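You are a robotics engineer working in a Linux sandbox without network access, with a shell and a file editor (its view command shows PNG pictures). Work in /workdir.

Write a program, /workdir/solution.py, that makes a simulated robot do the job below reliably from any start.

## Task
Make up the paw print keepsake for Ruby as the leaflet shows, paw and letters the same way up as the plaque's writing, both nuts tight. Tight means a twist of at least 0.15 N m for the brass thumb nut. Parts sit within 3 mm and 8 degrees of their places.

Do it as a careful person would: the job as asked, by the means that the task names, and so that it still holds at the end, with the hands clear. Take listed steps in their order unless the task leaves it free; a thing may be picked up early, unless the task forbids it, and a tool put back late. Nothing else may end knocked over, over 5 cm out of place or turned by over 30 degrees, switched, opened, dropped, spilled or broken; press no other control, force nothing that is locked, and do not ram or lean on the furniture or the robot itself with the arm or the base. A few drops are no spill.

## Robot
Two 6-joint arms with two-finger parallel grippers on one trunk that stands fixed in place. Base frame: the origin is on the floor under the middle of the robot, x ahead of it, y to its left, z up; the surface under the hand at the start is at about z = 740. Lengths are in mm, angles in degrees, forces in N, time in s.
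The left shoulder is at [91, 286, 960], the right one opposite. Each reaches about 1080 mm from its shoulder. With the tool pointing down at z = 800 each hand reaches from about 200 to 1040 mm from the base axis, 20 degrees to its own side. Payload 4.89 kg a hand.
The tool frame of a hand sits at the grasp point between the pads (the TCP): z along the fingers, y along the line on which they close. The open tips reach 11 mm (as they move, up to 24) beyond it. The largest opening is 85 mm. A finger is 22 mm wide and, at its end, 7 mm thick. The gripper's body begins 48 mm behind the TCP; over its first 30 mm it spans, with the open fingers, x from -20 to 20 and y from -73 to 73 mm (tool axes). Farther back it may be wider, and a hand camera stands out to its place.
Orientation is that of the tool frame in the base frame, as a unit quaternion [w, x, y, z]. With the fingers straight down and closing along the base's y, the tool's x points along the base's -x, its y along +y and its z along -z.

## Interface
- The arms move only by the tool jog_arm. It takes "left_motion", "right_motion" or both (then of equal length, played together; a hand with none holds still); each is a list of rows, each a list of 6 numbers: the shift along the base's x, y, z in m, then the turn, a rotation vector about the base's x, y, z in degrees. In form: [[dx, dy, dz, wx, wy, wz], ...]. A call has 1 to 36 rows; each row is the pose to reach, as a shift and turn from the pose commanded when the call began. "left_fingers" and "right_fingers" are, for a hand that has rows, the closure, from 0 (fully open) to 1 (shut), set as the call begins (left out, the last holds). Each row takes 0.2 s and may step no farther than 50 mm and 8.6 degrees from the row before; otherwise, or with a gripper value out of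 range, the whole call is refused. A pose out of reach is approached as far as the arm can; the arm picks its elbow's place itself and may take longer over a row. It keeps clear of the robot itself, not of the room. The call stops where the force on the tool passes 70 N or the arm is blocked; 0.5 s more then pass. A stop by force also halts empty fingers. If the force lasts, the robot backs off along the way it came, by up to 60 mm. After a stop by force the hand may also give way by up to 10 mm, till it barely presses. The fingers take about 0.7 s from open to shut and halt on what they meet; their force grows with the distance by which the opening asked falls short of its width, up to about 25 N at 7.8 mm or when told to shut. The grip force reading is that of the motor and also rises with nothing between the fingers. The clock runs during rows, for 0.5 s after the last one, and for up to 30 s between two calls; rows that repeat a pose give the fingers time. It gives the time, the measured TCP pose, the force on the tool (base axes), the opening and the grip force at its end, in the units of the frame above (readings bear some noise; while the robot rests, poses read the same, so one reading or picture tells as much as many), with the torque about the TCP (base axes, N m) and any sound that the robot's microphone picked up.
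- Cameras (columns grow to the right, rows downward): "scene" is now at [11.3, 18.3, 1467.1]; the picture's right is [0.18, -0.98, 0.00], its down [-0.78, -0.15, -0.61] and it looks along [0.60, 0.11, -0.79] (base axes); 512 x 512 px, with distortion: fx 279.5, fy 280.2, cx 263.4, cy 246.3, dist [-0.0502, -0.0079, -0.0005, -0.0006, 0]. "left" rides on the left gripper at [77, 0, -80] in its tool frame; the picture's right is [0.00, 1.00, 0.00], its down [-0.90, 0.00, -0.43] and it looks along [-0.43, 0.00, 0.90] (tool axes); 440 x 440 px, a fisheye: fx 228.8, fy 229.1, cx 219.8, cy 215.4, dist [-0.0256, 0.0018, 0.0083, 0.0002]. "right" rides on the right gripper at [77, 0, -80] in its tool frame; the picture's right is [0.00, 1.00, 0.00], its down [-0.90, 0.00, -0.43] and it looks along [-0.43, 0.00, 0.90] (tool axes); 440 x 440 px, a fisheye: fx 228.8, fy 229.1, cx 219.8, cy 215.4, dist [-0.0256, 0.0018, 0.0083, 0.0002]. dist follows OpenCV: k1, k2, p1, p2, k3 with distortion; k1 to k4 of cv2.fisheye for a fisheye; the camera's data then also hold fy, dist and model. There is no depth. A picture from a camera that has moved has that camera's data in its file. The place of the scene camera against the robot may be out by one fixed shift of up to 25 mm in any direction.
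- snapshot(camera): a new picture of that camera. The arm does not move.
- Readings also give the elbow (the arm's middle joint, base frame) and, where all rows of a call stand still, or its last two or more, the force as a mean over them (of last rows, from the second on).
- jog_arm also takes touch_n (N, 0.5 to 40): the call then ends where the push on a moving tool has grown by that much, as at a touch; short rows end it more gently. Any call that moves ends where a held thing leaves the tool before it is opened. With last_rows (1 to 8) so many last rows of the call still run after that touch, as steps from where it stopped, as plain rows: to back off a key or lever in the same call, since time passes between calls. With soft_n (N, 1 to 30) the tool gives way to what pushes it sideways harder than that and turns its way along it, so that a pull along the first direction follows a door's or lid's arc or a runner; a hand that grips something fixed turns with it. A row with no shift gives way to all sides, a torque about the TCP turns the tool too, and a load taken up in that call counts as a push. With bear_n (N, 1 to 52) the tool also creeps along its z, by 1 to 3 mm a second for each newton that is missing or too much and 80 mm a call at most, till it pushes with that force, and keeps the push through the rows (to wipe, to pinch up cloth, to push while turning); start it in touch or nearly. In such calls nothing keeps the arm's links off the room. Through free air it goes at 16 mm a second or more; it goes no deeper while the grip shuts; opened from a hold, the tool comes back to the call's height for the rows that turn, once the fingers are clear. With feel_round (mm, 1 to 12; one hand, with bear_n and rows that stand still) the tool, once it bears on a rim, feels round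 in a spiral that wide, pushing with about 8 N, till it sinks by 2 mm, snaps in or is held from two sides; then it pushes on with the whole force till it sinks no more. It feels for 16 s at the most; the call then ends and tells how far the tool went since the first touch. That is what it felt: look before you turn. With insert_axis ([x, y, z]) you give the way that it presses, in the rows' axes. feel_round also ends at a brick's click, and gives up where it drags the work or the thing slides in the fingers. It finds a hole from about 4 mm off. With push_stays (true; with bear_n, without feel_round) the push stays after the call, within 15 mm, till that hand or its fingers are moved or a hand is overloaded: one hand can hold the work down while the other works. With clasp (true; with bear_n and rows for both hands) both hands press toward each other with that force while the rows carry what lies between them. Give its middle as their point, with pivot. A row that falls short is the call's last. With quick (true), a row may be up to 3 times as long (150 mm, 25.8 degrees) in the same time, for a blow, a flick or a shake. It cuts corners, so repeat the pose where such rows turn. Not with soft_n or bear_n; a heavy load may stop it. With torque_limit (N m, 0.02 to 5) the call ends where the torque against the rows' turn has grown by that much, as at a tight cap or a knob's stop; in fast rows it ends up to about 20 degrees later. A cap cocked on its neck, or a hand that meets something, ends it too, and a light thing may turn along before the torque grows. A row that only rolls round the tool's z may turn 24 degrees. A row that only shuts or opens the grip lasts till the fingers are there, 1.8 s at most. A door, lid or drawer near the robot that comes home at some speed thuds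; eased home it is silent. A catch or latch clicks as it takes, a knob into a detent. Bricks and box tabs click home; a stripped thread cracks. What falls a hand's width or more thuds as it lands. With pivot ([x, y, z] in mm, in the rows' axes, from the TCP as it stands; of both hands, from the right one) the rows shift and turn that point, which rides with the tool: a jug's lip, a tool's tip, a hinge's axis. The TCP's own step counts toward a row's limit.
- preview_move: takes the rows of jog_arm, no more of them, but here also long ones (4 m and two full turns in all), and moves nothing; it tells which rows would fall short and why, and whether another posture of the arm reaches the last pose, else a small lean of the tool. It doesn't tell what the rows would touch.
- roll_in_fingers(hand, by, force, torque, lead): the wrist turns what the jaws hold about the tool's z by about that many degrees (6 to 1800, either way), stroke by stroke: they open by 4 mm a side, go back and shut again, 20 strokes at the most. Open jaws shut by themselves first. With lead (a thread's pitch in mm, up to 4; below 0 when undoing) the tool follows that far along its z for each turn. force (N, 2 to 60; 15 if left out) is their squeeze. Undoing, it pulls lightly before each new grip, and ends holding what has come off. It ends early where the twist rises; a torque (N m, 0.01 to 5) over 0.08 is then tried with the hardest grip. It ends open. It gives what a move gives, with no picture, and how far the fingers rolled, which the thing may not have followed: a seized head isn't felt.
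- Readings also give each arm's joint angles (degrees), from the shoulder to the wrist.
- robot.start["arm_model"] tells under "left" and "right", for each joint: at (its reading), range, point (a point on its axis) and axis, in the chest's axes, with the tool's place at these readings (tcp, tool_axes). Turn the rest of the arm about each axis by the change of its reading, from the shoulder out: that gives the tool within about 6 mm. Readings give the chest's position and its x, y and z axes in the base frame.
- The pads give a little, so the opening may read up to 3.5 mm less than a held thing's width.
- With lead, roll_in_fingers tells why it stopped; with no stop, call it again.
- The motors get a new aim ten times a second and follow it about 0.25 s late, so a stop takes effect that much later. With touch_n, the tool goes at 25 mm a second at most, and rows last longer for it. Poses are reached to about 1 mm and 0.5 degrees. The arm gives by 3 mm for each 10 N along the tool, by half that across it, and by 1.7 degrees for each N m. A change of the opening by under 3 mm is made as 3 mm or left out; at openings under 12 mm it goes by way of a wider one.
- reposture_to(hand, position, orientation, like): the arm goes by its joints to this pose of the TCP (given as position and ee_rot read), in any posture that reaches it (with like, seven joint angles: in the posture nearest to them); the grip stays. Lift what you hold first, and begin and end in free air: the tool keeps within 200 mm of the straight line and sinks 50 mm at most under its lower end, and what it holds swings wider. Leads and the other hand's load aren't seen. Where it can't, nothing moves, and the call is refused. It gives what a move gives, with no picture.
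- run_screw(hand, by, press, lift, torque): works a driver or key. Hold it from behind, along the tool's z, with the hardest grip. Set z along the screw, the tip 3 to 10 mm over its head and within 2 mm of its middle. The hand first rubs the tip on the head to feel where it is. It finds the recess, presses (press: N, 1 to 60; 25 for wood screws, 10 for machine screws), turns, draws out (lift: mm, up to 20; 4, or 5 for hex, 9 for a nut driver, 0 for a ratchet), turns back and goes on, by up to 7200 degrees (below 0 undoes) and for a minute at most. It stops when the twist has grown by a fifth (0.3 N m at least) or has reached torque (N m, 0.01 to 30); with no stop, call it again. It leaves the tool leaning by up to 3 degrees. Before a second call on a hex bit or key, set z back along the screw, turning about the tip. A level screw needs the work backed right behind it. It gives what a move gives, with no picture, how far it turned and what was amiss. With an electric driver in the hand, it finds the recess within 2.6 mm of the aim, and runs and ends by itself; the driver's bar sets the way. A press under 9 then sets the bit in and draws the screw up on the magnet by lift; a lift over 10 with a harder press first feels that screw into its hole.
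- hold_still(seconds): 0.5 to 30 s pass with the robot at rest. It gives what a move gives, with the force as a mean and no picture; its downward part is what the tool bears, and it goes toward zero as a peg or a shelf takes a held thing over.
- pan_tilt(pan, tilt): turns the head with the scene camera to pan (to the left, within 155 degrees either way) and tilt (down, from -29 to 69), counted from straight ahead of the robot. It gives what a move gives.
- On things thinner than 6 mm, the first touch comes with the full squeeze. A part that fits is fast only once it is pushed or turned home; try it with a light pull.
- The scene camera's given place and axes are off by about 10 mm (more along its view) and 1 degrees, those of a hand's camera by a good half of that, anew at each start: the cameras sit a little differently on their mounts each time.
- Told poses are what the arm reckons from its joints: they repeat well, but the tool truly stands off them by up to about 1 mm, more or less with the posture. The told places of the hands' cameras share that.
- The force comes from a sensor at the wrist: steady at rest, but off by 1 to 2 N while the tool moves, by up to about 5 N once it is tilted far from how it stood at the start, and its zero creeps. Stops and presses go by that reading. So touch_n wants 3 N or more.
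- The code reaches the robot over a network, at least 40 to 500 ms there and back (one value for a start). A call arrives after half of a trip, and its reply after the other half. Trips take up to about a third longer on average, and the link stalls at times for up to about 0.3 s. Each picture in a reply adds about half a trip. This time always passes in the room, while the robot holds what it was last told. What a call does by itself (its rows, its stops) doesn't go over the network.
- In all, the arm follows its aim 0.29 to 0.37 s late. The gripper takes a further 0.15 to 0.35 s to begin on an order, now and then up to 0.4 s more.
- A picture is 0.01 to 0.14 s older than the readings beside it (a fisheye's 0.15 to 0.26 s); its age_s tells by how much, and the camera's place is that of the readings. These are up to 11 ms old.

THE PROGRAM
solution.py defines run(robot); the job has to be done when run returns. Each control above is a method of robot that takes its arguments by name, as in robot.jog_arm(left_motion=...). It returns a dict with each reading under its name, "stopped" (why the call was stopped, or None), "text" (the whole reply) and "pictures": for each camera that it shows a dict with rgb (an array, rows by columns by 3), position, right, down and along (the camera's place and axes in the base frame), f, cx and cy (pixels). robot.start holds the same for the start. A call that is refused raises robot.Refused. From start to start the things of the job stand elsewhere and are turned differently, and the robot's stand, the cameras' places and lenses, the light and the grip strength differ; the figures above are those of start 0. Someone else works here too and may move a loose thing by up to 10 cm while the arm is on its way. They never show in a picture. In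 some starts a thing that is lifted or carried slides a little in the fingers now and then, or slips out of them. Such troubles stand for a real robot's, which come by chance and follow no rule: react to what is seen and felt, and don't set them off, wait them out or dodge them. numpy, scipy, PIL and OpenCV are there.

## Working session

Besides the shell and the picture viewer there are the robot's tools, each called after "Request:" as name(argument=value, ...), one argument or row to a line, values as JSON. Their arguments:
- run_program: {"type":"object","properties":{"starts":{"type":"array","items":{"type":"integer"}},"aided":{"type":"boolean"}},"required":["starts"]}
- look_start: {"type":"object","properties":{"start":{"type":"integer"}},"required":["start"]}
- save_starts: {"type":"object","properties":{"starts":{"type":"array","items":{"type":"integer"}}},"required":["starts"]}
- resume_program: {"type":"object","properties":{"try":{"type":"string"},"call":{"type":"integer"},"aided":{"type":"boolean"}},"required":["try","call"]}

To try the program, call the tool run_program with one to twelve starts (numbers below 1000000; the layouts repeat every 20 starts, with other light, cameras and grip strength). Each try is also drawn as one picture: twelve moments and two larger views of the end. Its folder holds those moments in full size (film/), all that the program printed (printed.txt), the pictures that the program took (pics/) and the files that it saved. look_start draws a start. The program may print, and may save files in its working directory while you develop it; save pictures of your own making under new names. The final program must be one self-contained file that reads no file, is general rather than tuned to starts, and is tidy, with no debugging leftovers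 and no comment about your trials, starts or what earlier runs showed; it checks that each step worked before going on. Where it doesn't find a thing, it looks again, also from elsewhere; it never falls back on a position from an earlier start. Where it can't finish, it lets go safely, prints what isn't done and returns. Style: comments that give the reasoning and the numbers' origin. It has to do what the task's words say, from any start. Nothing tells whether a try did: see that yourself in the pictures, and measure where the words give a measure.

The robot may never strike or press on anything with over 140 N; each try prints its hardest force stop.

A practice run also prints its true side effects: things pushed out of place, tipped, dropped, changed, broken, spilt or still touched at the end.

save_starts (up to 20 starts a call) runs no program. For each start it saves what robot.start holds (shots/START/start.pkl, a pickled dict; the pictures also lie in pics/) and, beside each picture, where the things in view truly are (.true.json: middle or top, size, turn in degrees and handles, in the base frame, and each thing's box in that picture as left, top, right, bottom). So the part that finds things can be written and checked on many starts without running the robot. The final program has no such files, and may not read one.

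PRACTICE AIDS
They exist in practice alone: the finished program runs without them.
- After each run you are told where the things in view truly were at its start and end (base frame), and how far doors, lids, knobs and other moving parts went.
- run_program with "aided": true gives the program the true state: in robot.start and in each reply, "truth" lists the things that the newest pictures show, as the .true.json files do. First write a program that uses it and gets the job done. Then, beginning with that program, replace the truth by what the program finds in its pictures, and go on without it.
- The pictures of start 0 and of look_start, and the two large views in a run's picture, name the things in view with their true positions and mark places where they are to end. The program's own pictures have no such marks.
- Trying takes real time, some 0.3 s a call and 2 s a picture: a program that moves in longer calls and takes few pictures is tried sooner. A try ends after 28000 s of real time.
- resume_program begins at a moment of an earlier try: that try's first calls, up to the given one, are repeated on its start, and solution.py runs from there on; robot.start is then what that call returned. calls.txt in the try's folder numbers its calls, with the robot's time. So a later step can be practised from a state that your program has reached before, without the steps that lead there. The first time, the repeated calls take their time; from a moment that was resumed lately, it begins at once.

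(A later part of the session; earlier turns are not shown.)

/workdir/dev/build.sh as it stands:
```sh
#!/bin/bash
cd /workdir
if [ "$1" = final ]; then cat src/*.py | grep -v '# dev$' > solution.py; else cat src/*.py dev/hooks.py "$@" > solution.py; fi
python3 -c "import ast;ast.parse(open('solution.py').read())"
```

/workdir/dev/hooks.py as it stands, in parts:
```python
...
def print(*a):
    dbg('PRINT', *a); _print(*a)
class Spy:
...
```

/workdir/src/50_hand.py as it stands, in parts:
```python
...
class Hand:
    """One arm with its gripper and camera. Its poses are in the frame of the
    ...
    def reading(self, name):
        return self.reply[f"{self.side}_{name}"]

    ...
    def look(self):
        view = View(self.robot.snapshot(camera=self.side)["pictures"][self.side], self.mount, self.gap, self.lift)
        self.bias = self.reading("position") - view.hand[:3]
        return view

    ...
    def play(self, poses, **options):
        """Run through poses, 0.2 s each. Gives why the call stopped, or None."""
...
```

```bash
cd /workdir; cat src/20_view.py src/30_plaque.py
```

```text
# ---------------------------------------------------------------------------
# Pictures
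# ---------------------------------------------------------------------------

# A hand camera's nominal place and axes (right, down, along) in the hand's frame.
CAMERA_AT = np.array([-77.0, 0.0, 80.0])
CAMERA_AXES = FLIP @ Rotation.from_euler("ZX", [90, -25.5], degrees=True).as_matrix()


class View:
    """A picture with its lens. For a hand's camera, `mount` is how it truly sits
    against its told place (mm and degrees, in its own axes), `gap` is the hand's
    opening and `lift` is what the arm's told heights lack."""

    def __init__(self, picture, mount=None, gap=None, lift=0.0):
        self.lens, self.gap = picture, gap
        self.rgb = picture["rgb"].astype(np.float32)
        u, _, vt = np.linalg.svd(np.column_stack([picture[k] for k in ("right", "down", "along")]))
        self.told_axes, self.told_eye = u @ vt, np.add(picture["position"], [0, 0, lift])
        hand_axes = self.told_axes @ CAMERA_AXES.T
        self.hand = pose_from(self.told_eye - hand_axes @ CAMERA_AT, hand_axes)
        self.set_mount(np.zeros(6) if mount is None else mount)

    def set_mount(self, mount):
        self.eye = self.told_eye + self.told_axes @ mount[:3]
        self.axes = self.told_axes @ Rotation.from_rotvec(mount[3:], degrees=True).as_matrix()

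    def project(self, points):
        """Pixels of points in the base frame, by OpenCV's two lens models."""
        x, y, z = np.moveaxis((np.asarray(points, float) - self.eye) @ self.axes, -1, 0)
        k = self.lens["dist"]
        if self.lens["model"] == "fisheye":
            r = np.hypot(x, y) + 1e-9
            t = np.minimum(np.arctan2(r, z), 1.5)
            gain = t * np.polyval([k[3], k[2], k[1], k[0], 1], t * t) / r
            u, v = gain * x, gain * y
        else:
            x, y = (np.clip(c / np.maximum(z, 1e-6), -1.3, 1.3) for c in (x, y))
            r2 = x * x + y * y
            gain = np.polyval([k[4], k[1], k[0], 1], r2)
            u = x * gain + 2 * k[2] * x * y + k[3] * (r2 + 2 * x * x)
            v = y * gain + 2 * k[3] * x * y + k[2] * (r2 + 2 * y * y)
        return np.stack([self.lens["f"] * u + self.lens["cx"], self.lens["fy"] * v + self.lens["cy"]], -1)

    def sample(self, pixels):
        pixels = pixels.astype(np.float32)
        return np.maximum(cv2.remap(self.rgb, pixels[..., 0], pixels[..., 1], cv2.INTER_CUBIC), 1)

    def sees(self, points):
        """Which points lie in the picture and clear of the camera's own gripper."""
        pixels = self.project(points)
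        size = np.array(self.rgb.shape[1::-1])
        seen = np.all((pixels > 4) & (pixels < size - 5), axis=-1)
        if self.gap is None:
            return seen
        seen &= np.linalg.norm(pixels - size / 2, axis=-1) < 250  # the fisheye's lit circle
        eye, ends = to_own(self.hand, self.eye), to_own(self.hand, points)
        # Follow each ray through the slab that the 22 mm wide fingers take up.
        for x in (-12.0, 0.0, 12.0):
            share = (x - eye[0]) / np.maximum(ends[..., 0] - eye[0], 1e-6)
            y = np.abs(eye[1] + share * (ends[..., 1] - eye[1])) - self.gap / 2
            z = eye[2] + share * (ends[..., 2] - eye[2]) + tip_reach(self.gap)
            pad = (z > -1.5) & (y > -1) & (y < 10 + 0.35 * z)
            links = (z > 33) & (y > -10) & (y < 65) | (z > 58) & (y < 65)
            seen &= ~((share < 1) & (pad | links))
        return seen


class Plan:
    """A picture redrawn as seen from straight above, true at the height of `at`."""

    def __init__(self, view, at, half, cell):
        self.at, self.cell = at, cell
        self.x, self.y = np.meshgrid(*(np.arange(-round(h / cell), round(h / cell) + 1) * cell for h in half))
        points = to_base(at, np.stack([self.x, self.y, 0 * self.x], -1))
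        self.rgb, self.seen = view.sample(view.project(points)), view.sees(points)

    def place(self, column, row):
        return to_base(self.at, [self.x[0, 0] + column * self.cell, self.y[0, 0] + row * self.cell, 0])

    def patches(self, mask, least, most):
        """The patches of `mask` with an area (mm^2) in that range, each as a mask."""
        mask = cv2.morphologyEx((mask & self.seen).astype(np.uint8), cv2.MORPH_OPEN, np.ones((3, 3)))
        _, labels, stats, _ = cv2.connectedComponentsWithStats(mask)
        return [labels == i for i, s in enumerate(stats) if i and least < s[4] * self.cell ** 2 < most]

    def middle(self, patch):
        return self.place(*np.argwhere(patch).mean(0)[::-1])

    def total(self, image, mask):
        """At each place, the sum of the seen part of `image` under `mask` laid there."""
        return cv2.filter2D(np.float32(image * self.seen), -1, np.float32(mask), borderType=cv2.BORDER_CONSTANT)

    def mean(self, image, mask):
        """The same as a mean; not a number where under a third of the mask is seen."""
        count = self.total(1, mask)
        return self.total(image, mask) / np.where(count > mask.sum() / 3, count, np.nan)

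    def peaks(self, radius, score, least):
        """The poses, good but for half a turn, at which a long thing scores over `least` and better
        than anywhere near, the best first. `score` gets masks' coordinates along and across it, in mm."""
        reach = round(radius / self.cell)
        y, x = np.mgrid[-reach:reach + 1, -reach:reach + 1] * self.cell
        best, yaws = np.zeros(self.x.shape), np.zeros(self.x.shape)
        for yaw in range(0, 180, 3):
            c, s = np.cos(np.radians(yaw)), np.sin(np.radians(yaw))
            scores = np.nan_to_num(score(c * x + s * y, c * y - s * x))
            yaws[scores > best] = yaw
            best = np.maximum(best, scores)
        spots = np.argwhere((best > least) & (best == ndimage.maximum_filter(best, 2 * reach + 1)))
        self.scores = sorted((best[tuple(spot)] for spot in spots), reverse=True)  # dev
        return [pose(*self.place(column, row), self.at[3] + yaws[row, column])
                for row, column in sorted(spots, key=lambda spot: -best[tuple(spot)])]

    def against_table(self):
        """Brightness as a share of the table's, and tint() less the table's. The
        table is the largest bright thing about."""
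        grey, colour = light(self.rgb), tint(self.rgb)
        bright = self.seen & (grey >= np.percentile(grey[self.seen], 70))
        return grey / np.median(grey[bright]), colour - np.median(colour[bright], 0)


def light(rgb):
    return rgb.mean(-1)


def tint(rgb):
    """Logs of red over green and of green over blue: about (0, 0) on a tray,
    (0.08, 0.17) on the table and (0.28, 0.43) on oak, give or take 0.05 of cast."""
    return np.log((rgb[..., :2] + 4) / (rgb[..., 1:] + 4))


# ---------------------------------------------------------------------------
# Fitting a thing's known edges to a picture
# ---------------------------------------------------------------------------

class Edges:
    """Points along edges in a thing's frame, with level normals, and a `signal`
    of the colours that falls by `least` a pixel or more along the normal. Colours
    are averaged over `smear` pixels to either side along the edge, against grain."""

    def __init__(self, points, normals, signal, least, smear=1):
        self.points, self.normals, self.signal, self.least, self.smear = points, normals, signal, least, smear

    def only(self, keep):
        return Edges(self.points[keep], self.normals[keep], self.signal, self.least, self.smear)

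    def moved(self, by):
        return Edges(to_base(by, self.points), self.normals @ axes(by).T, self.signal, self.least, self.smear)


def ring(radius, z=0.0, x=0.0, count=48):
    angle = np.arange(count) * 2 * np.pi / count
    normals = np.column_stack([np.cos(angle), np.sin(angle), 0 * angle])
    return radius * normals + [x, 0, z], normals


def polygon(corners, step, trim=0.0, z=0.0):
    """Points and outward normals along a polygon given counter-clockwise."""
    corners = np.asarray(corners, float)
    points, normals = [], []
    for a, b in zip(corners, np.roll(corners, -1, 0)):
        length, along = np.linalg.norm(b - a), unit(b - a)
        count = max(1, round((length - 2 * trim) / step))
        for s in trim + (np.arange(count) + 0.5) / count * (length - 2 * trim):
            points.append([*(a + s * along), z])
            normals.append([along[1], -along[0], 0])
    return np.array(points), np.array(normals)


def rectangle(half_x, half_y, step, trim, z=0.0, x=0.0):
    corners = [(x - half_x, -half_y), (x + half_x, -half_y), (x + half_x, half_y), (x - half_x, half_y)]
    return polygon(corners, step, trim, z)


def facing(eye, points, normals):
    """Tangent of the angle at which an upright wall under each point shows to the
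    eye; below 0 the wall is turned away and the point lies on the skyline."""
    rays = eye - points
    return (rays * normals).sum(-1) / np.maximum(rays[..., 2], 1)


def trace(view, at, edges, reach):
    """Look up to `reach` pixels across each edge point for the steepest fall of
    its signal. Gives the points found, their pixels and the normals there."""
    points = to_base(at, edges.points)
    pixels = view.project(points)
    along = unit(view.project(to_base(at, edges.points + 0.1 * np.cross([0, 0, 1], edges.normals))) - pixels)
    across = np.column_stack([-along[:, 1], along[:, 0]])
    across *= np.sign(((view.project(to_base(at, edges.points + 0.1 * edges.normals)) - pixels) * across).sum(1))[:, None]
    steps = np.arange(-reach - 2, reach + 2.01, 0.25)
    line = pixels[:, None] + steps[:, None] * across[:, None]
    colours = np.mean([view.sample(line + 0.8 * i * along[:, None]) for i in range(-edges.smear, edges.smear + 1)], 0)
    fall = -4 * ndimage.gaussian_filter1d(edges.signal(colours), 2, axis=1, order=1)[:, 7:-7]
    best = fall[:, 1:-1].argmax(1) + 1
    before, peak, after = (fall[np.arange(len(best)), best + i] for i in (-1, 0, 1))
    offset = steps[7:-7][best] + 0.125 * np.clip((before - after) / np.minimum(before - 2 * peak + after, -1e-9), -1, 1)
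    found = (peak > edges.least) & (peak >= np.maximum(before, after))
    return edges.points[found], (pixels + offset[:, None] * across)[found], across[found]


def trace_all(view, at, shape, reach):
    """Trace the visible part of `shape`, a function of the eye's place in the
    thing's frame. Also tells how many points were looked for."""
    groups = [e.only(view.sees(to_base(at, e.points))) for e in shape(to_own(at, view.eye))]
    traced = [trace(view, at, e, reach) for e in groups if len(e.points)]
    empty = (np.zeros((0, 3)), np.zeros((0, 2)), np.zeros((0, 2)))
    return [np.concatenate(c) for c in zip(empty, *traced)], sum(len(e.points) for e in groups)


def misses(view, at, traced):
    points, pixels, normals = traced
    return ((view.project(to_base(at, points)) - pixels) * normals).sum(1)


def fit(views, shape, at, free=(0, 1, 3), reaches=(4, 2, 1.5)):
    """Move the pose `at` in its `free` figures till the shape lies on the pictures'
    edges. Gives the pose and, of the worst picture, the share of edge points that
    lie within 0.8 pixels."""
    at, free = at.copy(), list(free)
    for reach in reaches:
        traces = [trace_all(view, at, shape, reach) for view in views]
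        if min(len(traced[0]) for traced, _ in traces) < 6:
            return at, 0.0
        start = at[free]

        def errors(values):
            at[free] = values
            stay = 0.1 * (values - start)  # holds a figure that no edge in view fixes
            return np.concatenate([misses(view, at, traced) for view, (traced, _) in zip(views, traces)] + [stay])

        if free:
            at[free] = least_squares(errors, start, loss="cauchy", f_scale=max(0.4, reach / 4)).x
    return at, worst_share(views, at, traces)


def fit_long(view, shape, at, free, reaches):
    """fit() for a long thing. Its sides fit wherever it has slid along them, so the share
    is no better than that of its cross edges, as far off as they show well."""
    def crosswise(eye):
        return [e.only((np.abs(e.normals[:, 0]) > 0.7) & (np.abs(e.points[:, 0] - eye[0]) < 200)) for e in shape(eye)]

    at, share = fit([view], shape, at, free, reaches)
    return at, min(share, fit([view], crosswise, at, (), (1.5,))[1])


def worst_share(views, at, traces):
    return min(np.sum(np.abs(misses(view, at, traced)) < 0.8) / max(sought, 1)
               for view, (traced, sought) in zip(views, traces))

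# ---------------------------------------------------------------------------
# The plaque. Sizes are in mm, measured in calibrated hand-camera pictures.
# ---------------------------------------------------------------------------

TABLE_Z = 740.0
PLAQUE_HALF, PLAQUE_Z = (135.0, 48.0), TABLE_Z + 20
POCKET_DEPTH, ROUND_RADIUS, SQUARE_HALF = 7.0, 28.6, 12.55  # 0.6 mm of play a side
POCKET_X = {"paw": -66.0, "R": -12.0, "U": 19.0, "B": 50.0, "Y": 81.0}
STUD_X, STUD_HEIGHT = (-114.5, 114.5), 33.0
TRAY_HALVES = ((145.0, 120.0), (120.0, 110.0))


def shade(rgb):
    """Brightness against that at the start of each line."""
    return light(rgb) / light(rgb[:, :4]).mean(1, keepdims=True)


def oakness(rgb):
    """Linear in the colours, so that blur does not shift the edge: 0 on the table."""
    return (rgb[..., 0] - 1.3 * rgb[..., 2]) / light(rgb).mean(1, keepdims=True)


def plaque_outline(eye):
    """The plaque's skyline. Its edge is rounded by 1.5 mm, which draws a slanted skyline inward."""
    points, normals = rectangle(*PLAQUE_HALF, 4, 7)
    slope = facing(eye, points, normals)
    inset = 1.5 * (1 - np.hypot(1, slope) - slope)
    return [Edges(points - inset[:, None] * normals, normals, oakness, 0.03).only(slope < 0)]


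def pocket_rim(eye, key):
    points, normals = (ring(ROUND_RADIUS, x=POCKET_X[key]) if key == "paw"
                       else rectangle(SQUARE_HALF, SQUARE_HALF, 2.7, 3, x=POCKET_X[key]))
    slope = facing(eye, points, -normals)
    # A wall seen edge-on is a hairline whose two sides run together.
    return Edges(points, -normals, shade, 0.04).only((slope > 0.25) | (slope < -0.05))


def plaque_shape(seated, held=()):
    """The plaque's skyline, its empty pockets and the prints of what is in the others,
    less what the parts hide. Parts come as pairs with their poses in the plaque's frame."""
    filled = [(part, at) for part, at in seated if part.key in POCKET_X]

    def shape(eye):
        groups = plaque_outline(eye)
        groups += [pocket_rim(eye, key) for key in POCKET_X if all(part.key != key for part, _ in filled)]
        for part, at in filled:
            groups += [edges.moved(at) for edges in part.shape(to_own(at, eye))]
        for part, at in [*seated, *held]:
            groups = [edges.only(~part.hides(to_own(at, eye), to_own(at, edges.points))) for edges in groups]
        return groups
    return shape


def calibrate(views, at, shape):
    """How a hand camera truly sits, from views of the plaque at several turns of
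    the wrist. Gives the mount, the plaque's pose and a share as fit() does."""
    # The told place is good to about 5 mm and 0.5 degrees; the table to about 1 mm.
    spread = np.array([10, 10, 20, 1, 1, 1])
    values = np.r_[np.zeros(6), at[:4]]

    def errors(values, traces):
        for view in views:
            view.set_mount(values[:6])
        return [misses(view, pose(*values[6:]), traced) for view, (traced, _) in zip(views, traces)]

    def total(values, traces, firm):
        doubts = np.r_[values[:6] / spread, values[8] - at[2]]
        return np.concatenate(errors(values, traces) + [doubts * firm])

    for reach in (16, 10, 5, 3, 1.5, 1.5):
        # Only the leaning view fixes the height and the roll. Till the pockets
        # count, it could slide along the plaque, so those two are held.
        rough = reach > 3
        errors(values, [])
        traces = [trace_all(view, pose(*values[6:]), plaque_outline if rough else shape, reach) for view in views]
        firm = np.where([0, 0, 0, 0, 0, rough, rough], 30, 1)
        values = least_squares(total, values, args=(traces, firm), loss="soft_l1", f_scale=0.4).x
    errors(values, [])
    return values[:6], pose(*values[6:]), worst_share(views, pose(*values[6:]), traces)


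def spot_plaque(view, around, half):
    """The plaque's rough pose, or None. Oak is warmer than the table, by about 0.45,
    and brighter than the floor."""
    plan = Plan(view, pose(*around[:2], PLAQUE_Z), half, 4)
    grey, colour = plan.against_table()
    oak = (colour.sum(-1) > 0.2) & (colour[..., 1] > 0.08) & (grey > 0.3)

    def score(along, across):
        # Parts and pane may hide the middle, so only the ledges beside them must be oak.
        inside = (np.abs(along) < PLAQUE_HALF[0]) & (np.abs(across) < PLAQUE_HALF[1])
        return (plan.total(oak, inside) - plan.total(~oak, inside & (np.abs(across) > 34))) / inside.sum()

    return next(iter(plan.peaks(145, score, 0.15)), None)


def way_up(view, at):
    """`at` or its half turn, whichever has the writing on the ledge below the
    letters (x from -20 to 89, y from -42 to -33); None if that doesn't show."""
    poses, ink = [at, at + pose(0, 0, 0, 180)], []
    for candidate in poses:
        plan = Plan(view, compose(candidate, pose(34.5, -37.5, 0)), (54, 3), 0.5)
        if plan.seen.mean() < 0.3:
            return None
        # The letters' strokes run across the ledge, the wood's grain along it.
        profile = np.log(light(plan.rgb)).mean(0)
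        ink.append(np.mean(np.abs(profile - ndimage.gaussian_filter1d(profile, 8))[plan.seen.all(0)]))
    return poses[int(np.argmax(ink))] if max(ink) > 2 * min(ink) else None


def spot_trays(view):
    """The corners of the trays that show in a head-camera picture, the left one
    first; and points all over the bare table."""
    plan = Plan(view, pose(750, 0, TABLE_Z), (450, 750), 5)  # all that the hands can reach
    points = to_base(plan.at, np.dstack([plan.x, plan.y, 0 * plan.x]))
    grey, colour = plan.against_table()
    table = plan.seen & (np.abs(colour).max(-1) < 0.07) & (grey > 0.55)
    # A tray is about half as bright as the table, and less warm. Unlike a shadow, it has
    # sharp edges all round. Floor, cloth, oak and the grippers differ in colour.
    level = np.clip(np.log(grey) + colour.sum(-1), -1, 0)
    level[(colour.sum(-1) > 0.1) | (colour[..., 0] < -0.35) | (grey < 0.25)] = 0
    trays = []
    for half in TRAY_HALVES:
        def score(along, across):
            x, y = np.abs(along) - half[0], np.abs(across) - half[1]
            sides = [(x, (y < -12) & (sign * along > 0)) for sign in (1, -1)]
            sides += [(y, (x < -12) & (sign * across > 0)) for sign in (1, -1)]
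            bands = [np.sign(beyond) * (side & (np.abs(np.abs(beyond) - 22) < 10)) for beyond, side in sides]
            return np.min([2 * plan.total(level, band) / np.abs(band).sum() for band in bands], 0)

        for at in plan.peaks(210, score, 0.15)[:1]:
            trays.append(to_base(at, [[x * half[0], y * half[1], 0] for x in (-1, 1) for y in (-1, 1)]))
            level[np.all(np.abs(to_own(at, points)[..., :2]) < half, -1)] = 0
    return sorted(trays, key=lambda t: -t[:, 1].mean()), points[table]
```

```bash
cd /workdir; cat src/40_parts.py; cat dev/hooks.py; cat dev/sum.sh; cat dev/drop.py; ls runs | tail -15
```

```text
# ---------------------------------------------------------------------------
# The parts. Sizes and prints are in mm, measured like the plaque's.
# ---------------------------------------------------------------------------

TRAY_FLOOR = 4.0  # above the table
RAILS = 14.0  # the same for the two rails on which the pane lies in its tray
PANE_TOP = 24.0  # above the plaque: a spacer and the pane


def drawn(outlines, half, cell):
    """A print as a picture: 1 on the ink. Outlines within others are holes."""
    size = 2 * round(half / cell) + 1
    canvas = np.zeros((size * 5, size * 5), np.uint8)
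    cv2.fillPoly(canvas, [np.round(np.array(o) * 5 / cell + size * 2.5 - 0.5).astype(np.int32) for o in outlines], 255)
    return cv2.GaussianBlur(cv2.resize(canvas, (size, size), interpolation=cv2.INTER_AREA) / np.float32(255), (0, 0), 1)


def match_prints(view, places, pattern, cell, slack):
    """Shift (by up to `slack` mm) and turn a print's picture till it fits best round
    each of the places. Gives the poses where it correlates by 0.7 or more."""
    half = len(pattern) // 2 * cell + slack
    size, found = 2 * round(half / cell) + 1, []
    for place in places:
        grey, best = light(Plan(view, pose(*place), (1.42 * half,) * 2, cell).rgb), (0.7, [])
        for yaw in range(0, 360, 6):
            turn = cv2.getRotationMatrix2D((len(grey) // 2,) * 2, yaw, 1)
            turn[:, 2] -= len(grey) // 2 - size // 2
            scores = cv2.matchTemplate(cv2.warpAffine(grey, turn, (size, size)), pattern, cv2.TM_CCOEFF_NORMED)
            _, score, _, spot = cv2.minMaxLoc(scores)
            if score > best[0]:
                best = (score, [compose(pose(*place, yaw), pose(*(np.array(spot) - len(scores) // 2) * cell, 0))])
        found += best[1]
    return found


def skyline(eye, points, normals, height, *how):
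    """An upright body's edge against what lies behind it: its top where the wall
    is turned away from the eye, its foot where the wall shows."""
    shows = facing(eye, points, normals) > 0
    return Edges(points - np.outer(shows, [0, 0, height]), normals, *how)


class Part:
    """What all parts share. A kind of part gives its `shape` for fit() and its
    `guesses` in a plan; the figures below are those of a part that goes in a pocket."""

    norm = 2  # of its footprint: 2 for a disc, infinity for a square
    symmetry = 360.0  # the turn after which it looks the same; 0 if it is round
    entry, rest = 0.0, -POCKET_DEPTH  # its foot above the plaque: meeting its seat, and seated
    perches = (rest, 0.0)  # the same where it may come to lie on the plaque
    floors = (TRAY_FLOOR,)  # its foot above the table elsewhere, to within 5 mm
    turns = (0, 90, 30, 120, 60, 150)  # of the jaws against it, the best first
    tilts = ()  # the figures of its tilt, if a print on it shows that
    asides = (0.0,)  # how far behind its middle the fingers may take it, the best first
    grip_z = 9.0  # the fingertips above its foot
    give = 3.5  # how much less than its width the opening may read
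    guides = (-12.0, 12.0)  # the places along its x that have to meet the seat
    cell = 1.0  # a plan's mm a pixel
    sure, fair = 0.6, 0.38  # the share of its edges that must fit: anywhere, and where it is known to be
    blur = 0.6  # mm by which two sightings of it in the fingers may differ without a slide
    sink = 2.5  # a hand that stops more than this above the seat has not got it in
    droop = 0.0  # how much lower than its grip it may hang after a slide

    def fit(self, views, at, more=(), reaches=(4, 2, 1.5)):
        """Fit its place, its turn if it shows one, and `more` figures of its pose."""
        return fit(views, self.shape, at, ((0, 1, 3) if self.symmetry else (0, 1)) + more, reaches)

    def locate(self, views, at):
        """Its exact pose from a view from straight above and one from the side, which
        together give its height too. After a fall it may lie on something, raised and tilted."""
        at = self.fit(views[:1], pose(*at[:4]), (), (10, 5, 2))[0]
        best = self.confirm(views, self.fit(views, at, (2,), (8, 4, 2))[0])
        if self.tilts and best[1] < 0.8:
            slopes = ((0, 0), (20, 0), (-20, 0), (0, 20), (0, -20))
            starts = [raised(at, dz) + pose(0, 0, 0, 0, *slope) for dz in (0, 12) for slope in slopes]
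            askew = max((self.fit(views, start, (2, *self.tilts), (10, 6, 3, 1.5)) for start in starts), key=lambda f: f[1])
            if askew[1] > best[1] + 0.15:
                return askew
        return best

    def confirm(self, views, at):
        """Fit each view by itself, as the arm's figures for them may differ by a mm.
        Gives the pose in the last view and the worse share."""
        fits = [self.fit([view], at, (), (3, 1.5)) for view in views]
        return fits[-1][0], min(share for _, share in fits)

    def follow(self, view, at):
        """Its pose in the fingers or in its seat, near `at`; None if it does not show
        there. Shadows and neighbours spoil more of its edges than in the open."""
        at, share = self.fit([view], at)
        dbg('follow', self.key, share)  # dev
        return at if share > self.fair else None

    def toppled(self):
        """The same part as it shows on its side, if it can lie so."""
        return None

    def hides(self, eye, points):
        """Which points its body hides from the eye, all in its own frame. 2 mm are added for blur."""
        hidden = np.zeros(len(points), bool)
        for z in np.linspace(-self.height, 0, 6):
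            crossing = points + (eye - points) * ((z - points[:, 2]) / (eye[2] - points[:, 2]))[:, None]
            hidden |= np.linalg.norm(crossing[:, :2], self.norm, axis=1) < self.width / 2 + 2
        return hidden & (points[:, 2] < -3)

    def sightings(self, view, around, half, floor):
        """Poses of such parts lying at the height `floor`, the surest first."""
        plan = Plan(view, pose(*around[:2], floor + self.height), (half, half), self.cell)
        fits = [self.fit([view], at, self.tilts, (6, 4, 3, 1.5)) for at in self.guesses(view, plan)]
        return [at for at, share in sorted(fits, key=lambda f: -f[1]) if share > self.sure]


class Block(Part):
    """A letter block. Its print gives both its place and which way is up."""

    width, height, norm = 24.0, 19.5, np.inf
    turns, asides, tilts = (0, 90), (0.0, 10.0, -10.0), (4, 5)
    # Limits of tint() on its paint, with room for a camera's colour cast.
    PAINT = {"R": ((0.65, -0.3), (2.5, 0.5)), "U": ((0.05, 0.75), (0.42, 3.0)),
             "B": ((-1.6, 0.25), (-0.3, 1.3)), "Y": ((-1.3, -1.2), (-0.15, -0.25))}
    # Outer edges run counter-clockwise, holes clockwise.
    LETTERS = {
        "R": [[(-7.8, -8.7), (-4.1, -8.7), (-4.1, -2.2), (0, -2.2), (4, -8.7), (8.1, -8.7), (3.8, -1.7),
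               (6.5, 0.5), (7.3, 3), (7, 5.7), (5, 8), (2, 8.8), (-7.8, 8.8)],
              [(-4.1, 0.9), (-4.1, 5.7), (1.8, 5.7), (3.5, 4.4), (3.5, 2.3), (1.8, 1)]],
        "U": [[(-7.6, 8.6), (-7.6, -3), (-6.4, -6.2), (-3.6, -8), (-0.3, -8.4), (3.1, -7.9), (5.8, -6), (7, -3),
               (7, 8.6), (3.7, 8.6), (3.6, -2.8), (2.3, -5), (-0.3, -5.8), (-2.9, -5.1), (-4.2, -2.8), (-4.3, 8.6)]],
        "B": [[(-7.8, -8.7), (2.2, -8.7), (5.4, -7.8), (7.5, -5.3), (7.5, -2.4), (6.3, -0.6), (4.4, 0.4),
               (6.2, 2.1), (6.6, 4.9), (5.2, 7.6), (1.6, 8.8), (-7.8, 8.8)],
              [(-4.1, 1.7), (-4.1, 5.9), (1.1, 5.9), (2.7, 4.7), (2.7, 3), (1.1, 1.8)],
              [(-4.1, -5.8), (-4.1, -1.1), (1.9, -1.2), (3.7, -2.6), (3.6, -4.5), (1.9, -5.7)]],
        "Y": [[(-2.2, -8.7), (1.6, -8.7), (1.6, -1.6), (7.8, 8.7), (3.8, 8.7), (-0.3, 1.7), (-4.4, 8.7),
               (-8.4, 8.7), (-2.2, -1.6)]]}

    def __init__(self, letter):
        self.key, self.name = letter, f"letter {letter}"
        ink = -1 if letter == "U" else 1  # the U is dark, the others are white
        self.pattern = ink * drawn(self.LETTERS[letter], 10.5, 0.5)
        points, normals = (np.concatenate(c) for c in zip(*(polygon(o, 1.2, 0.6) for o in self.LETTERS[letter])))
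        self.print = Edges(points, normals, lambda rgb: ink * light(rgb) / light(rgb).mean(1, keepdims=True), 0.08)

    def shape(self, eye):
        return [self.print]

    def painted(self, plan):
        """The middles of the patches that have its colour."""
        low, high = self.PAINT[self.key]
        colour = tint(cv2.GaussianBlur(plan.rgb, (0, 0), 0.8))
        return [plan.middle(p) for p in plan.patches(np.all((colour > low) & (colour < high), -1), 60, 2000)]

    def guesses(self, view, plan):
        return match_prints(view, self.painted(plan), self.pattern, 0.5, 16)

    def toppled(self):
        return ToppledBlock(self.key)


def paintiness(rgb):
    """How much there is of the colour at the start of each line, less any shade of that at its end."""
    inside, outside = unit(rgb[:, :4].mean(1)), unit(rgb[:, -4:].mean(1))
    paint = inside - outside * (inside * outside).sum(1, keepdims=True)
    return (rgb * paint[:, None]).sum(-1) / light(rgb).mean(1, keepdims=True)


class ToppledBlock(Block):
    """A letter block on its side, its print toward +x or -x. Without the raised print
    it is 18 mm deep; its rounded edges take up to 0.5 mm off the outline."""

    height, symmetry, tilts, perches = Block.width, 180.0, (), (0.0,)
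    sure, fair, give = 0.45, 0.35, 9.0  # the jaws may have to take it by its depth

    def shape(self, eye):
        return [skyline(eye, *rectangle(8.9, 11.9, 1.5, 2, -0.5), self.height - 1.5, paintiness, 0.02)]

    def guesses(self, view, plan):
        # Its walls show too, so a patch's middle is the place at half its height.
        places = [p + (p - view.eye) * [1, 1, 0] * self.height / 2 / (view.eye[2] - p[2]) for p in self.painted(plan)]
        return [max((self.fit([view], pose(*place, yaw), (), (6, 3, 1.5)) for yaw in range(0, 180, 30)), key=lambda f: f[1])[0]
                for place in places]

    def faces_camera(self, view, at):
        """Whether its upper face is the wall toward the camera. With the print, a wall's
        brightness spreads by 0.4; without, by 0.1."""
        y, z = np.mgrid[-8:9, -20:-3]
        x = np.sign(to_own(at, view.eye)[0]) * Block.height / 2 + 0 * y
        uneven = np.log(light(view.sample(view.project(to_base(at, np.dstack([x, y, z]))))) + 8).std()
        dbg('uneven', uneven)  # dev
        return uneven > 0.28


class Paw(Part):
    """The paw cast: a cream disc with five brown pads, the toes toward its +y."""

    key, name = "paw", "paw cast"
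    width, height, guides, tilts = 56.0, 17.0, (0.0,), (4, 5)
    # Middle and half sizes of each pad; they are ovals with squarish shoulders.
    PADS = [(0, -7.8, 10.1, 8.4), (-14.25, 3.35, 3.9, 5), (14.25, 3.35, 3.9, 5), (-5.35, 12.1, 4, 5.3), (5.35, 12.1, 4, 5.3)]

    def __init__(self):
        oval = ring(1, count=20)[0][:, :2]
        oval /= (np.abs(oval) ** 2.4).sum(1, keepdims=True) ** (1 / 2.4)
        pads = [oval * (a, b) + (x, y) for x, y, a, b in self.PADS]
        self.pattern = -drawn(pads, 20, 0.8)
        self.pads = [np.concatenate(c) for c in zip(*(polygon(o[::-1], 3) for o in pads))]

    def shape(self, eye):
        rim, outward = ring(27.95, z=-1.5, count=90)  # the lower edge of its chamfer
        points, normals = self.pads
        # The pads are sunk, so only the near side of each has a clean edge.
        return [Edges(rim, outward, shade, 0.04),
                Edges(points, normals, shade, 0.08).only(facing(eye, points, normals) < 0.05)]

    def guesses(self, view, plan):
        colour = tint(cv2.GaussianBlur(plan.rgb, (0, 0), 0.8))
        brown = (colour[..., 0] > 0.3) & (colour[..., 1] > 0.1) & (colour[..., 1] < 0.65)
        return match_prints(view, [plan.middle(p) for p in plan.patches(brown, 80, 450)], self.pattern, 0.8, 13)


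class Spacer(Part):
    """A metal sleeve. Its top mirrors the room, from white to dark grey, but is
    always even and brighter than the bore."""

    key, name = "spacer", "spacer"
    width, height, symmetry, guides = 16.0, 16.0, 0.0, (0.0,)
    entry, rest, perches, grip_z = STUD_HEIGHT, 0.0, (0.0,), 4.0
    sure, fair = 0.72, 0.45  # the hole of an R or a paw's toe fits about half of its edges

    def shape(self, eye):
        bore, outward = ring(3.3, count=24)
        return [Edges(bore, -outward, shade, 0.06),
                Edges(*ring(8.05, count=40), lambda rgb: -np.abs(shade(rgb) - 1), 0.03)]

    def guesses(self, view, plan):
        grey = np.log(light(plan.rgb) + 8)
        reach = round(8 / plan.cell)
        radius = np.hypot(*np.mgrid[-reach:reach + 1, -reach:reach + 1]) * plan.cell

        def mean(image, mask):
            return cv2.filter2D(image, -1, (mask / mask.sum()).astype(np.float32))

        face = (radius > 4.4) & (radius < 6.9)
        level = mean(grey, face)
        uneven = np.sqrt(np.maximum(mean(grey ** 2, face) - level ** 2, 0))
        score = (level - mean(grey, radius < 2.3)) / (uneven + 0.05)
        score *= plan.seen & (np.abs(mean(tint(plan.rgb).sum(-1), face)) < 0.4)
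        peaks = (score > 2.5) & (score == ndimage.maximum_filter(score, reach))
        return [pose(*plan.place(column, row)) for row, column in np.argwhere(peaks)]

    def toppled(self):
        return ToppledSpacer()


class ToppledSpacer(Spacer):
    """A spacer on its side, along x. It shows as a white stripe between grey flanks. Its
    height does not show, so the fingertips go to where they pass its axis on tray and table alike."""

    symmetry, turns, asides, floors, grip_z = 180.0, (0, 90), (0.0, 7.0, -7.0), (0.0,), 5.5

    def sightings(self, view, around, half, floor):
        plan = Plan(view, pose(*around[:2], floor + self.height), (half, half), 1.25)
        white = np.log(plan.rgb[..., 2] + 8)  # table and oak have least of blue

        def score(along, across):
            halves = [(np.abs(along - x) < 2) & (np.abs(across) < 2.5) for x in (-5, 5)]
            around = [(np.abs(along - x) < 2) & (np.abs(across) < 2.5) for x in (-11, 11)]
            around += [(np.abs(along) < 7) & (np.abs(across - y) < 1.5) for y in (-7, 7)]
            return np.min([plan.mean(white, m) for m in halves], 0) - np.max([plan.mean(white, m) for m in around], 0)

        def likely(at):
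            """It is grey all over, about as bright as the table, and the same all along."""
            rgb = Plan(view, at, (6, 6), 1).rgb
            stripes = light(rgb).mean(1)
            self.scores.append(np.round([np.abs(tint(rgb.mean(1))).max(), stripes.max() / table, stripes.var() / light(rgb).var()], 2))  # dev
            return np.abs(tint(rgb.mean(1))).max() < 0.3 and stripes.max() > 0.7 * table and stripes.var() > 0.8 * light(rgb).var()

        table = np.percentile(light(view.rgb), 85)
        self.scores = []  # dev
        self.peaks = plan.peaks(14, score, 0.12)  # dev
        self.steps = plan.scores  # dev
        return [at for at in self.peaks if likely(at)]  # dev
        return [at for at in plan.peaks(14, score, 0.12) if likely(at)]

    def locate(self, views, at):
        found = self.sightings(views[0], at, 25, at[2] - self.height)
        return (found[0], 1.0) if found else (at, 0.0)

    def faces_camera(self, view, at):
        return True  # either end may be its upper one


def brassiness(rgb):
    """Lack of blue. Brass has next to none, even in its dark reflections."""
    return np.minimum((0.8 * rgb[..., 1] - rgb[..., 2]) / light(rgb).mean(1, keepdims=True), 0.3)


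class Nut(Part):
    """A brass cap nut: a 3 mm boss, then twelve flats, 26 mm across and 9 high, then
    a low dome. Its `height` and its frame's origin are those of the flats' upper rim."""

    key, name = "nut", "thumb nut"
    width, height, symmetry, guides = 26.0, 12.0, 0.0, (0.0,)
    entry, rest, grip_z = STUD_HEIGHT, STUD_HEIGHT - 3.3, 3.0  # its thread begins 3.3 mm in
    perches = (PANE_TOP,)
    sure, fair = 0.25, 0.22  # a lit rim is white; a bare stud fits 0.15 at the most
    blur, sink = 2.0, 1.6

    def shape(self, eye):
        return [skyline(eye, *ring(13.3, count=60), 9, brassiness, 0.06)]

    def locate(self, views, at):
        """From the side it seems 2 mm higher than touch shows it to be."""
        at, share = super().locate(views, at)
        return raised(at, -2), share

    def guesses(self, view, plan):
        colour = tint(cv2.GaussianBlur(plan.rgb, (0, 0), 0.8))
        brass = ndimage.binary_fill_holes((colour[..., 1] > 0.7) & (colour[..., 0] > 0.1) & (colour[..., 0] < 0.6))
        return [self.fit([view], pose(*plan.middle(p)), (), (12,))[0] for p in plan.patches(brass, 250, 1200)]


def greenness(rgb):
    """Green over red, and 0.4 of green over blue: with that, table and tray come out alike."""
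    return rgb @ [-1, 1.4, -0.4] / light(rgb).mean(1, keepdims=True)


class Pane(Part):
    """The acrylic pane. It lays a pale blue-green over what is behind it, but for a
    7 mm hole for each stud."""

    key, name = "pane", "pane"
    width, height, symmetry, guides, turns = 58.0, 8.0, 180.0, STUD_X, (0,)
    entry, rest, perches, floors = STUD_HEIGHT, Spacer.height, (Spacer.height,), (RAILS, 0.0)
    asides, grip_z = (30.0, 5.0, -20.0), -1.0  # with the first, the camera looks straight down on one hole
    cell, sure, fair = 3.0, 0.4, 0.26
    droop = 25.0  # its far end, if it turns by 9 degrees between the pads

    def shape(self, eye):
        return [skyline(eye, *rectangle(128, 29, 3, 8), self.height, greenness, 0.012, 7)]

    def locate(self, views, at):
        """Its ends are easily mistaken for the tray's rim, so the nearer hole tells how it lies lengthwise."""
        hole = min((compose(at, pose(x, 0, -self.height / 2)) for x in STUD_X), key=lambda p: apart(p, views[1].eye))
        plan = Plan(views[1], hole, (40, 12), 0.5)
        haze = ndimage.uniform_filter(plan.rgb @ [-1.0, 1.0, 1.0], 8)
        around = np.min([np.roll(haze, step, axis) for step in (-15, 15) for axis in (0, 1)], 0)
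        score = np.where(plan.seen & (np.abs(plan.x) < 32) & (np.abs(plan.y) < 4), around - haze, -np.inf)
        row, column = np.unravel_index(score.argmax(), score.shape)
        return self.confirm(views, self.fit(views, at + pose(*(plan.place(column, row) - hole[:3])), (2,))[0])

    def follow(self, view, at):
        """Over the bright plaque its outline is clear and long enough to give height and tilt as well.
        A wide search finds it after a slide, a narrow one is safe from the writing beneath it."""
        fits = [fit_long(view, self.shape, at, (0, 1, 2, 3, 4), reaches) for reaches in ((3, 1.5), (10, 5, 3, 1.5))]
        at, share = max(fits, key=lambda f: f[1])
        dbg('follow', self.key, share)  # dev
        return at if share > 0.6 else None

    def hides(self, eye, points):
        return np.zeros(len(points), bool)

    def guesses(self, view, plan):
        green = ndimage.median_filter(tint(plan.rgb) @ [-1, 0.4], 13)  # 39 mm: the nuts beside it drop out
        green[green < -0.3] = 0  # the red floor would make the table beside it seem green

        def score(along, across):
            inside, *sides = [(np.abs(along) < 127) & (np.abs(across - y) < half) for y, half in ((0, 27), (-38, 5), (38, 5))]
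            beside = np.maximum(*(plan.mean(green, side) for side in sides))
            return (plan.total(green, inside) - beside * plan.total(1, inside)) / inside.sum()

        places = plan.peaks(135, score, 0.025)  # half of what a dull camera shows
        return [self.fit([view], at, (), (14,))[0] for at in places[:1]]


import pickle, time, sys, traceback
np.set_printoptions(precision=2, suppress=True, linewidth=200)
LOG = []
STATE = {'t': 0, 'job': None, 'n': 0}
def dbg(*a):
    with open('dbg.txt', 'a') as f:
        _print(f"[{STATE['t']:.0f} #{len(LOG)-1} c{STATE['n']}]", *[round(float(x), 2) if isinstance(x, (float, np.floating)) else x for x in a], file=f)
_print = print
def print(*a):
    dbg('PRINT', *a); _print(*a)
class Spy:
    def __init__(self, robot): self.robot = robot; self.start = robot.start; self.last = None; self.n = 0
    def __getattr__(self, name):
        f = getattr(self.robot, name)
        def call(**kw):
            r = f(**kw); self.last = r; self.n += 1; STATE['n'] = self.n
            if r.get('t') is not None: STATE['t'] = r['t']
            if name != 'preview_move':
                s = r.get('stopped')
                if s and 'changed by as much' not in s and 'rose to the torque' not in s: dbg('STOP', name, s[:200])
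                extra = [l for l in r['text'].split('\n') if 'sound' in l.lower() or 'thud' in l or 'click' in l]
                if extra: dbg('SOUND', extra)
            return r
        return call
_look = Hand.look
def look(self):
    v = _look(self); j = STATE['job']
    LOG.append(dict(name=sys._getframe(1).f_code.co_name, pic={k: x for k, x in v.lens.items() if k != 'rgb'}, gap=v.gap, mount=self.mount.copy(),
                    lift=self.lift, side=self.side, t=STATE['t'], call=self.robot.n, truth=self.robot.last.get('truth'),
                    plaque=None if j is None or j.plaque is None else j.plaque.copy(), seated=[] if j is None else [(p.key, at.copy()) for p, at in j.seated],
                    part=getattr(self, 'part', None) and self.part.key, held=None if getattr(self, 'held', None) is None else self.held.copy()))
    return v
Hand.look = look
_init = Job.__init__
def init(self, robot):
    _init(self, robot); STATE['job'] = self
Job.__init__ = init
_run = run
def run(robot):
    try: _run(Spy(robot))
    finally: pickle.dump(LOG, open('log.pkl', 'wb'))
#!/bin/bash
# summary of troubles per run
for d in /workdir/runs/$1_start*; do echo "== $(basename $d) $(tail -1 $d/dbg.txt | cut -c1-90)"; grep -E "${2:-PRINT Try|STOP|SOUND|resync}" $d/dbg.txt | cut -c1-${3:-150}; done


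NAMES={'paw':'paw','R':'red','U':'yellow','B':'green','Y':'blue','spacer':'spacer','nut':'thumb','pane':'pane'}
RNG=np.random.default_rng()
def drop_on_way(job,hand,x,f=None):
    part=hand.part
    goal=job.placing(hand,x,CARRY+part.droop)
    hand.rise(job.carrying(hand))
    start=hand.aim; f=RNG.uniform(0,1) if f is None else f
    n=int(apart(start,goal)/25); way=goal-start
    n=max(n,int(abs(way[3])/7)+1)
    hand.go(start+f*way,25)
    hand.play([start+min(1,f+k/n)*way for k in (0.4,1.4,2.4,3.4)],**{f"{hand.side}_fingers":float(1-(part.width+6)/85)})
    hand.play([hand.aim]*3)
    return hand.aim.copy()
def gather(self):
    self.insist(self.left,self.survey); self.insist(self.left,self.bring_plaque)
    def one(hand,part,x):
        for rep in range(3 if part.key in('paw','pane') else 2):
            try: self.pick(hand,part)
            except Trouble as t: dbg('NOPICK',part.key,t); self.let_go(hand); return
            at=drop_on_way(self,hand,x); hand.part=None; hand.rise(880); hand.set_gap(85)
            hand.travel(hand.within_reach(pose(at[0],at[1]-55*hand.out,915,hand.yaw))); hand.look()
            ts=[t for t in LOG[-1]['truth'] if NAMES[part.key] in t['name']]
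            if not ts: dbg('LOST',part.key); return
            t=min(ts,key=lambda t:apart(t['centre'],at)); c=t['centre']; i=len(LOG)-1
            yaw=hand.yaw if not part.symmetry else min((wrap(t['yaw']+k) for k in (0,180)),key=lambda y:abs(y-hand.yaw))
            yaw=np.clip(yaw,-135,135)
            hand.travel(hand.within_reach(pose(*to_base(pose(*c,yaw),[77,0,0])[:2],CLEAR_Z+10,yaw))); hand.look()
            hand.travel(hand.within_reach(raised(self.grip_on(part,pose(c[0],c[1],c[2]+part.height/2),yaw,0),40)),CLEAR_Z+10); hand.look()
            dbg('DROP',part.key,i,c,t['yaw'],t['tilt'],round(apart(c,at)))
            if t['tilt']>3: return
    for part in [Paw()]+[Block(l) for l in 'RUBY']: one(self.left,part,POCKET_X[part.key])
    self.park(self.left); self.insist(self.right,self.calibrate)
    for part,x in [(Spacer(),STUD_X[0]),(Nut(),STUD_X[1]),(Pane(),0.0)]: one(self.right,part,x)
Job.run=gather
038_start325
038_start331
038_start333
039_start340
039_start345
039_start347
039_start348
039_start349
039_start350
039_start352
039_start353
039_start354
039_start355
039_start356
039_start357
```

```bash
cd /workdir; head -40 runs/039_start349/dbg.txt | cut -c1-200; sed -n 1,80p runs/039_start349/calls.txt | cut -c1-220
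```

```text
[15 #2 c8] find_plaque [830.41 123.55 742.85  36.48   0.     0.  ] 0.98
[15 #2 c8] survey [786. 132. 760.  36.   0.   0.] [830.41 123.55 760.    36.48   0.     0.  ] [581.99  70.   760.   -90.     0.     0.  ] 741.99 459.41
[18 #3 c10] find_plaque [830.47 123.9  744.4   36.3    0.     0.  ] 0.99
[26 #4 c13] resync [-1.02  1.69  0.6  -0.11 -0.    0.  ]
[34 #6 c18] resync [ 2.27 -1.51  0.2   0.32  0.32 -0.  ]
[36 #7 c20] calibrate [ -0.53  -0.16 -16.97  -0.49  -0.05  -0.1 ] [825.57 123.09 759.79  36.33   0.     0.  ] 0.88
[44 #7 c23] resync [-2.51 -0.62 -0.53 -0.33 -0.14 -0.07]
[46 #8 c26] track [-0.06  0.1  -0.02] 0.98
[53 #8 c29] PRINT Try 1 of 16: the fingers missed the plaque's wall.
[60 #9 c33] find_plaque [828.93 118.97 760.37  36.27   0.     0.  ] 0.99
[69 #10 c36] resync [-0.21  2.02 -0.1   0.34 -0.    0.  ]
[73 #11 c39] resync [ 2.14 -0.49  0.08 -0.14  0.15  0.14]
[78 #13 c43] calibrate [ -0.49  -0.38 -16.65  -0.47  -0.1    0.05] [829.22 118.52 759.42  36.08   0.     0.  ] 0.88
[86 #13 c46] resync [-2.24 -1.82 -0.38 -0.08 -0.4  -0.11]
[89 #14 c49] track [-0.16 -0.07 -0.05] 0.94
[95 #14 c52] PRINT Try 2 of 16: the fingers missed the plaque's wall.
[103 #15 c56] find_plaque [828.46 119.49 760.6   35.82   0.     0.  ] 0.99
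[107 #15 c57] resync [ 1.9   1.08  0.45 -0.    0.08  0.08]
[120 #19 c65] calibrate [ -0.42   0.24 -17.36  -0.45  -0.08  -0.11] [828.84 119.39 760.95  35.92   0.     0.  ] 0.87
[127 #19 c68] resync [-1.6  -0.96 -0.16 -0.03  0.14  0.07]
[130 #20 c71] track [ 0.04  0.01 -0.  ] 0.97
[136 #20 c74] PRINT Try 3 of 16: the fingers missed the plaque's wall.
[143 #20 c77] resync [ 1.27  1.67  0.19  0.11 -0.34 -0.11]
[145 #21 c79] find_plaque [823.05 124.99 760.4   33.22   0.     0.  ] 0.99
[160 #25 c87] calibrate [ -2.02  -0.67 -16.82  -0.59   0.37  -0.76] [822.93 124.83 759.41  33.92   0.     0.  ] 0.85
[168 #25 c90] resync [-1.38 -2.43 -0.01  0.02  0.36  0.01]
[170 #26 c93] track [ 0.3   0.32 -0.02] 0.95
[173 #26 c94] resync [ 1.04  2.2  -0.3   0.04  0.36  0.01]
[178 #26 c97] PRINT Try 4 of 16: the fingers missed the plaque's wall.
[186 #27 c101] find_plaque [829.46 116.15 760.78  34.29   0.     0.  ] 0.99
[201 #31 c109] calibrate [ -1.06  -0.63 -16.64  -0.57   0.13  -0.39] [829.22 116.28 759.97  33.83   0.     0.  ] 0.88
[209 #31 c112] resync [-0.7  -1.63  0.48 -0.22 -0.44  0.13]
[212 #32 c115] track [ 0.    0.02 -0.04] 0.98
[214 #32 c116] resync [ 0.45  1.83 -0.57  0.28  0.04 -0.25]
[220 #32 c119] PRINT Try 5 of 16: the fingers missed the plaque's wall.
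[226 #33 c123] find_plaque [829.63 115.91 760.3   33.91   0.     0.  ] 0.99
[242 #37 c131] calibrate [  0.11  -0.19 -16.87  -0.48  -0.22   0.17] [829.67 115.81 760.23  33.31   0.     0.  ] 0.88
[251 #38 c136] track [-0.1  -0.02 -0.06] 0.97
[257 #38 c139] PRINT Try 6 of 16: the fingers missed the plaque's wall.
[264 #39 c143] find_plaque [825.28 121.01 760.42  30.87   0.     0.  ] 0.99
1 0.1 s snapshot
2 0.2 s snapshot
3 3.9 s jog_arm
4 7.2 s jog_arm
5 8.3 s pan_tilt
6 8.4 s snapshot
7 15.3 s jog_arm
8 15.4 s snapshot
9 17.6 s jog_arm
10 17.7 s snapshot
11 22.1 s jog_arm
12 22.2 s snapshot
13 26.4 s jog_arm
14 27.7 s jog_arm
15 27.8 s snapshot
16 29.9 s jog_arm
17 30.0 s snapshot
18 34.4 s jog_arm
19 35.7 s jog_arm
20 35.8 s snapshot
21 36.2 s preview_move
22 38.4 s jog_arm
23 43.7 s jog_arm
24 45.1 s jog_arm
25 46.4 s jog_arm
26 46.5 s snapshot
27 48.7 s jog_arm
28 51.0 s jog_arm
29 53.0 s jog_arm
30 55.2 s jog_arm
31 57.5 s jog_arm
32 60.3 s jog_arm
33 60.4 s snapshot
34 64.8 s jog_arm
35 64.9 s snapshot
36 69.1 s jog_arm
37 70.4 s jog_arm
38 70.5 s snapshot
39 72.7 s jog_arm
40 74.0 s jog_arm
41 74.1 s snapshot
42 78.5 s jog_arm
43 78.5 s snapshot
44 78.9 s preview_move
45 80.7 s jog_arm
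46 86.1 s jog_arm
47 87.4 s jog_arm
48 88.8 s jog_arm
49 88.8 s snapshot
50 91.0 s jog_arm
51 93.4 s jog_arm
52 95.3 s jog_arm
53 97.5 s jog_arm
54 99.9 s jog_arm
55 102.7 s jog_arm
56 102.8 s snapshot
57 107.2 s jog_arm
58 108.6 s jog_arm
59 108.6 s snapshot
60 112.8 s jog_arm
61 112.9 s snapshot
62 115.1 s jog_arm
63 115.1 s snapshot
64 119.5 s jog_arm
65 119.6 s snapshot
66 120.0 s preview_move
67 121.7 s jog_arm
68 126.9 s jog_arm
69 128.2 s jog_arm
70 129.6 s jog_arm
71 129.6 s snapshot
72 131.8 s jog_arm
73 134.2 s jog_arm
74 136.5 s jog_arm
75 138.3 s jog_arm
76 140.6 s jog_arm
77 143.3 s jog_arm
78 144.7 s jog_arm
79 144.8 s snapshot
80 149.2 s jog_arm
```

```bash
cd /workdir; cat > dev/t349.py <<'EOF'


def run(robot):
    r = Spy(robot)
    print(robot.start.get('left_position'), robot.start.get('left_finger_gap'))
    h = Hand(r, 'left')
    h.look()
    print('pose', h.pose, h.gap)
    h.play([h.aim]*3, left_fingers=1.0)
    print('shut', h.pose, h.gap, h.reading('force'), h.reading('gripper_force'), h.reply['text'][:600])
    h.look()
    h.play([h.aim]*3)
    print('shut', h.pose, h.gap, h.reading('force'))
    print([t for t in r.last.get('truth', []) if 'plaque' in t['name']])
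EOF
dev/build.sh dev/t349.py
```

```text
(no output)
```

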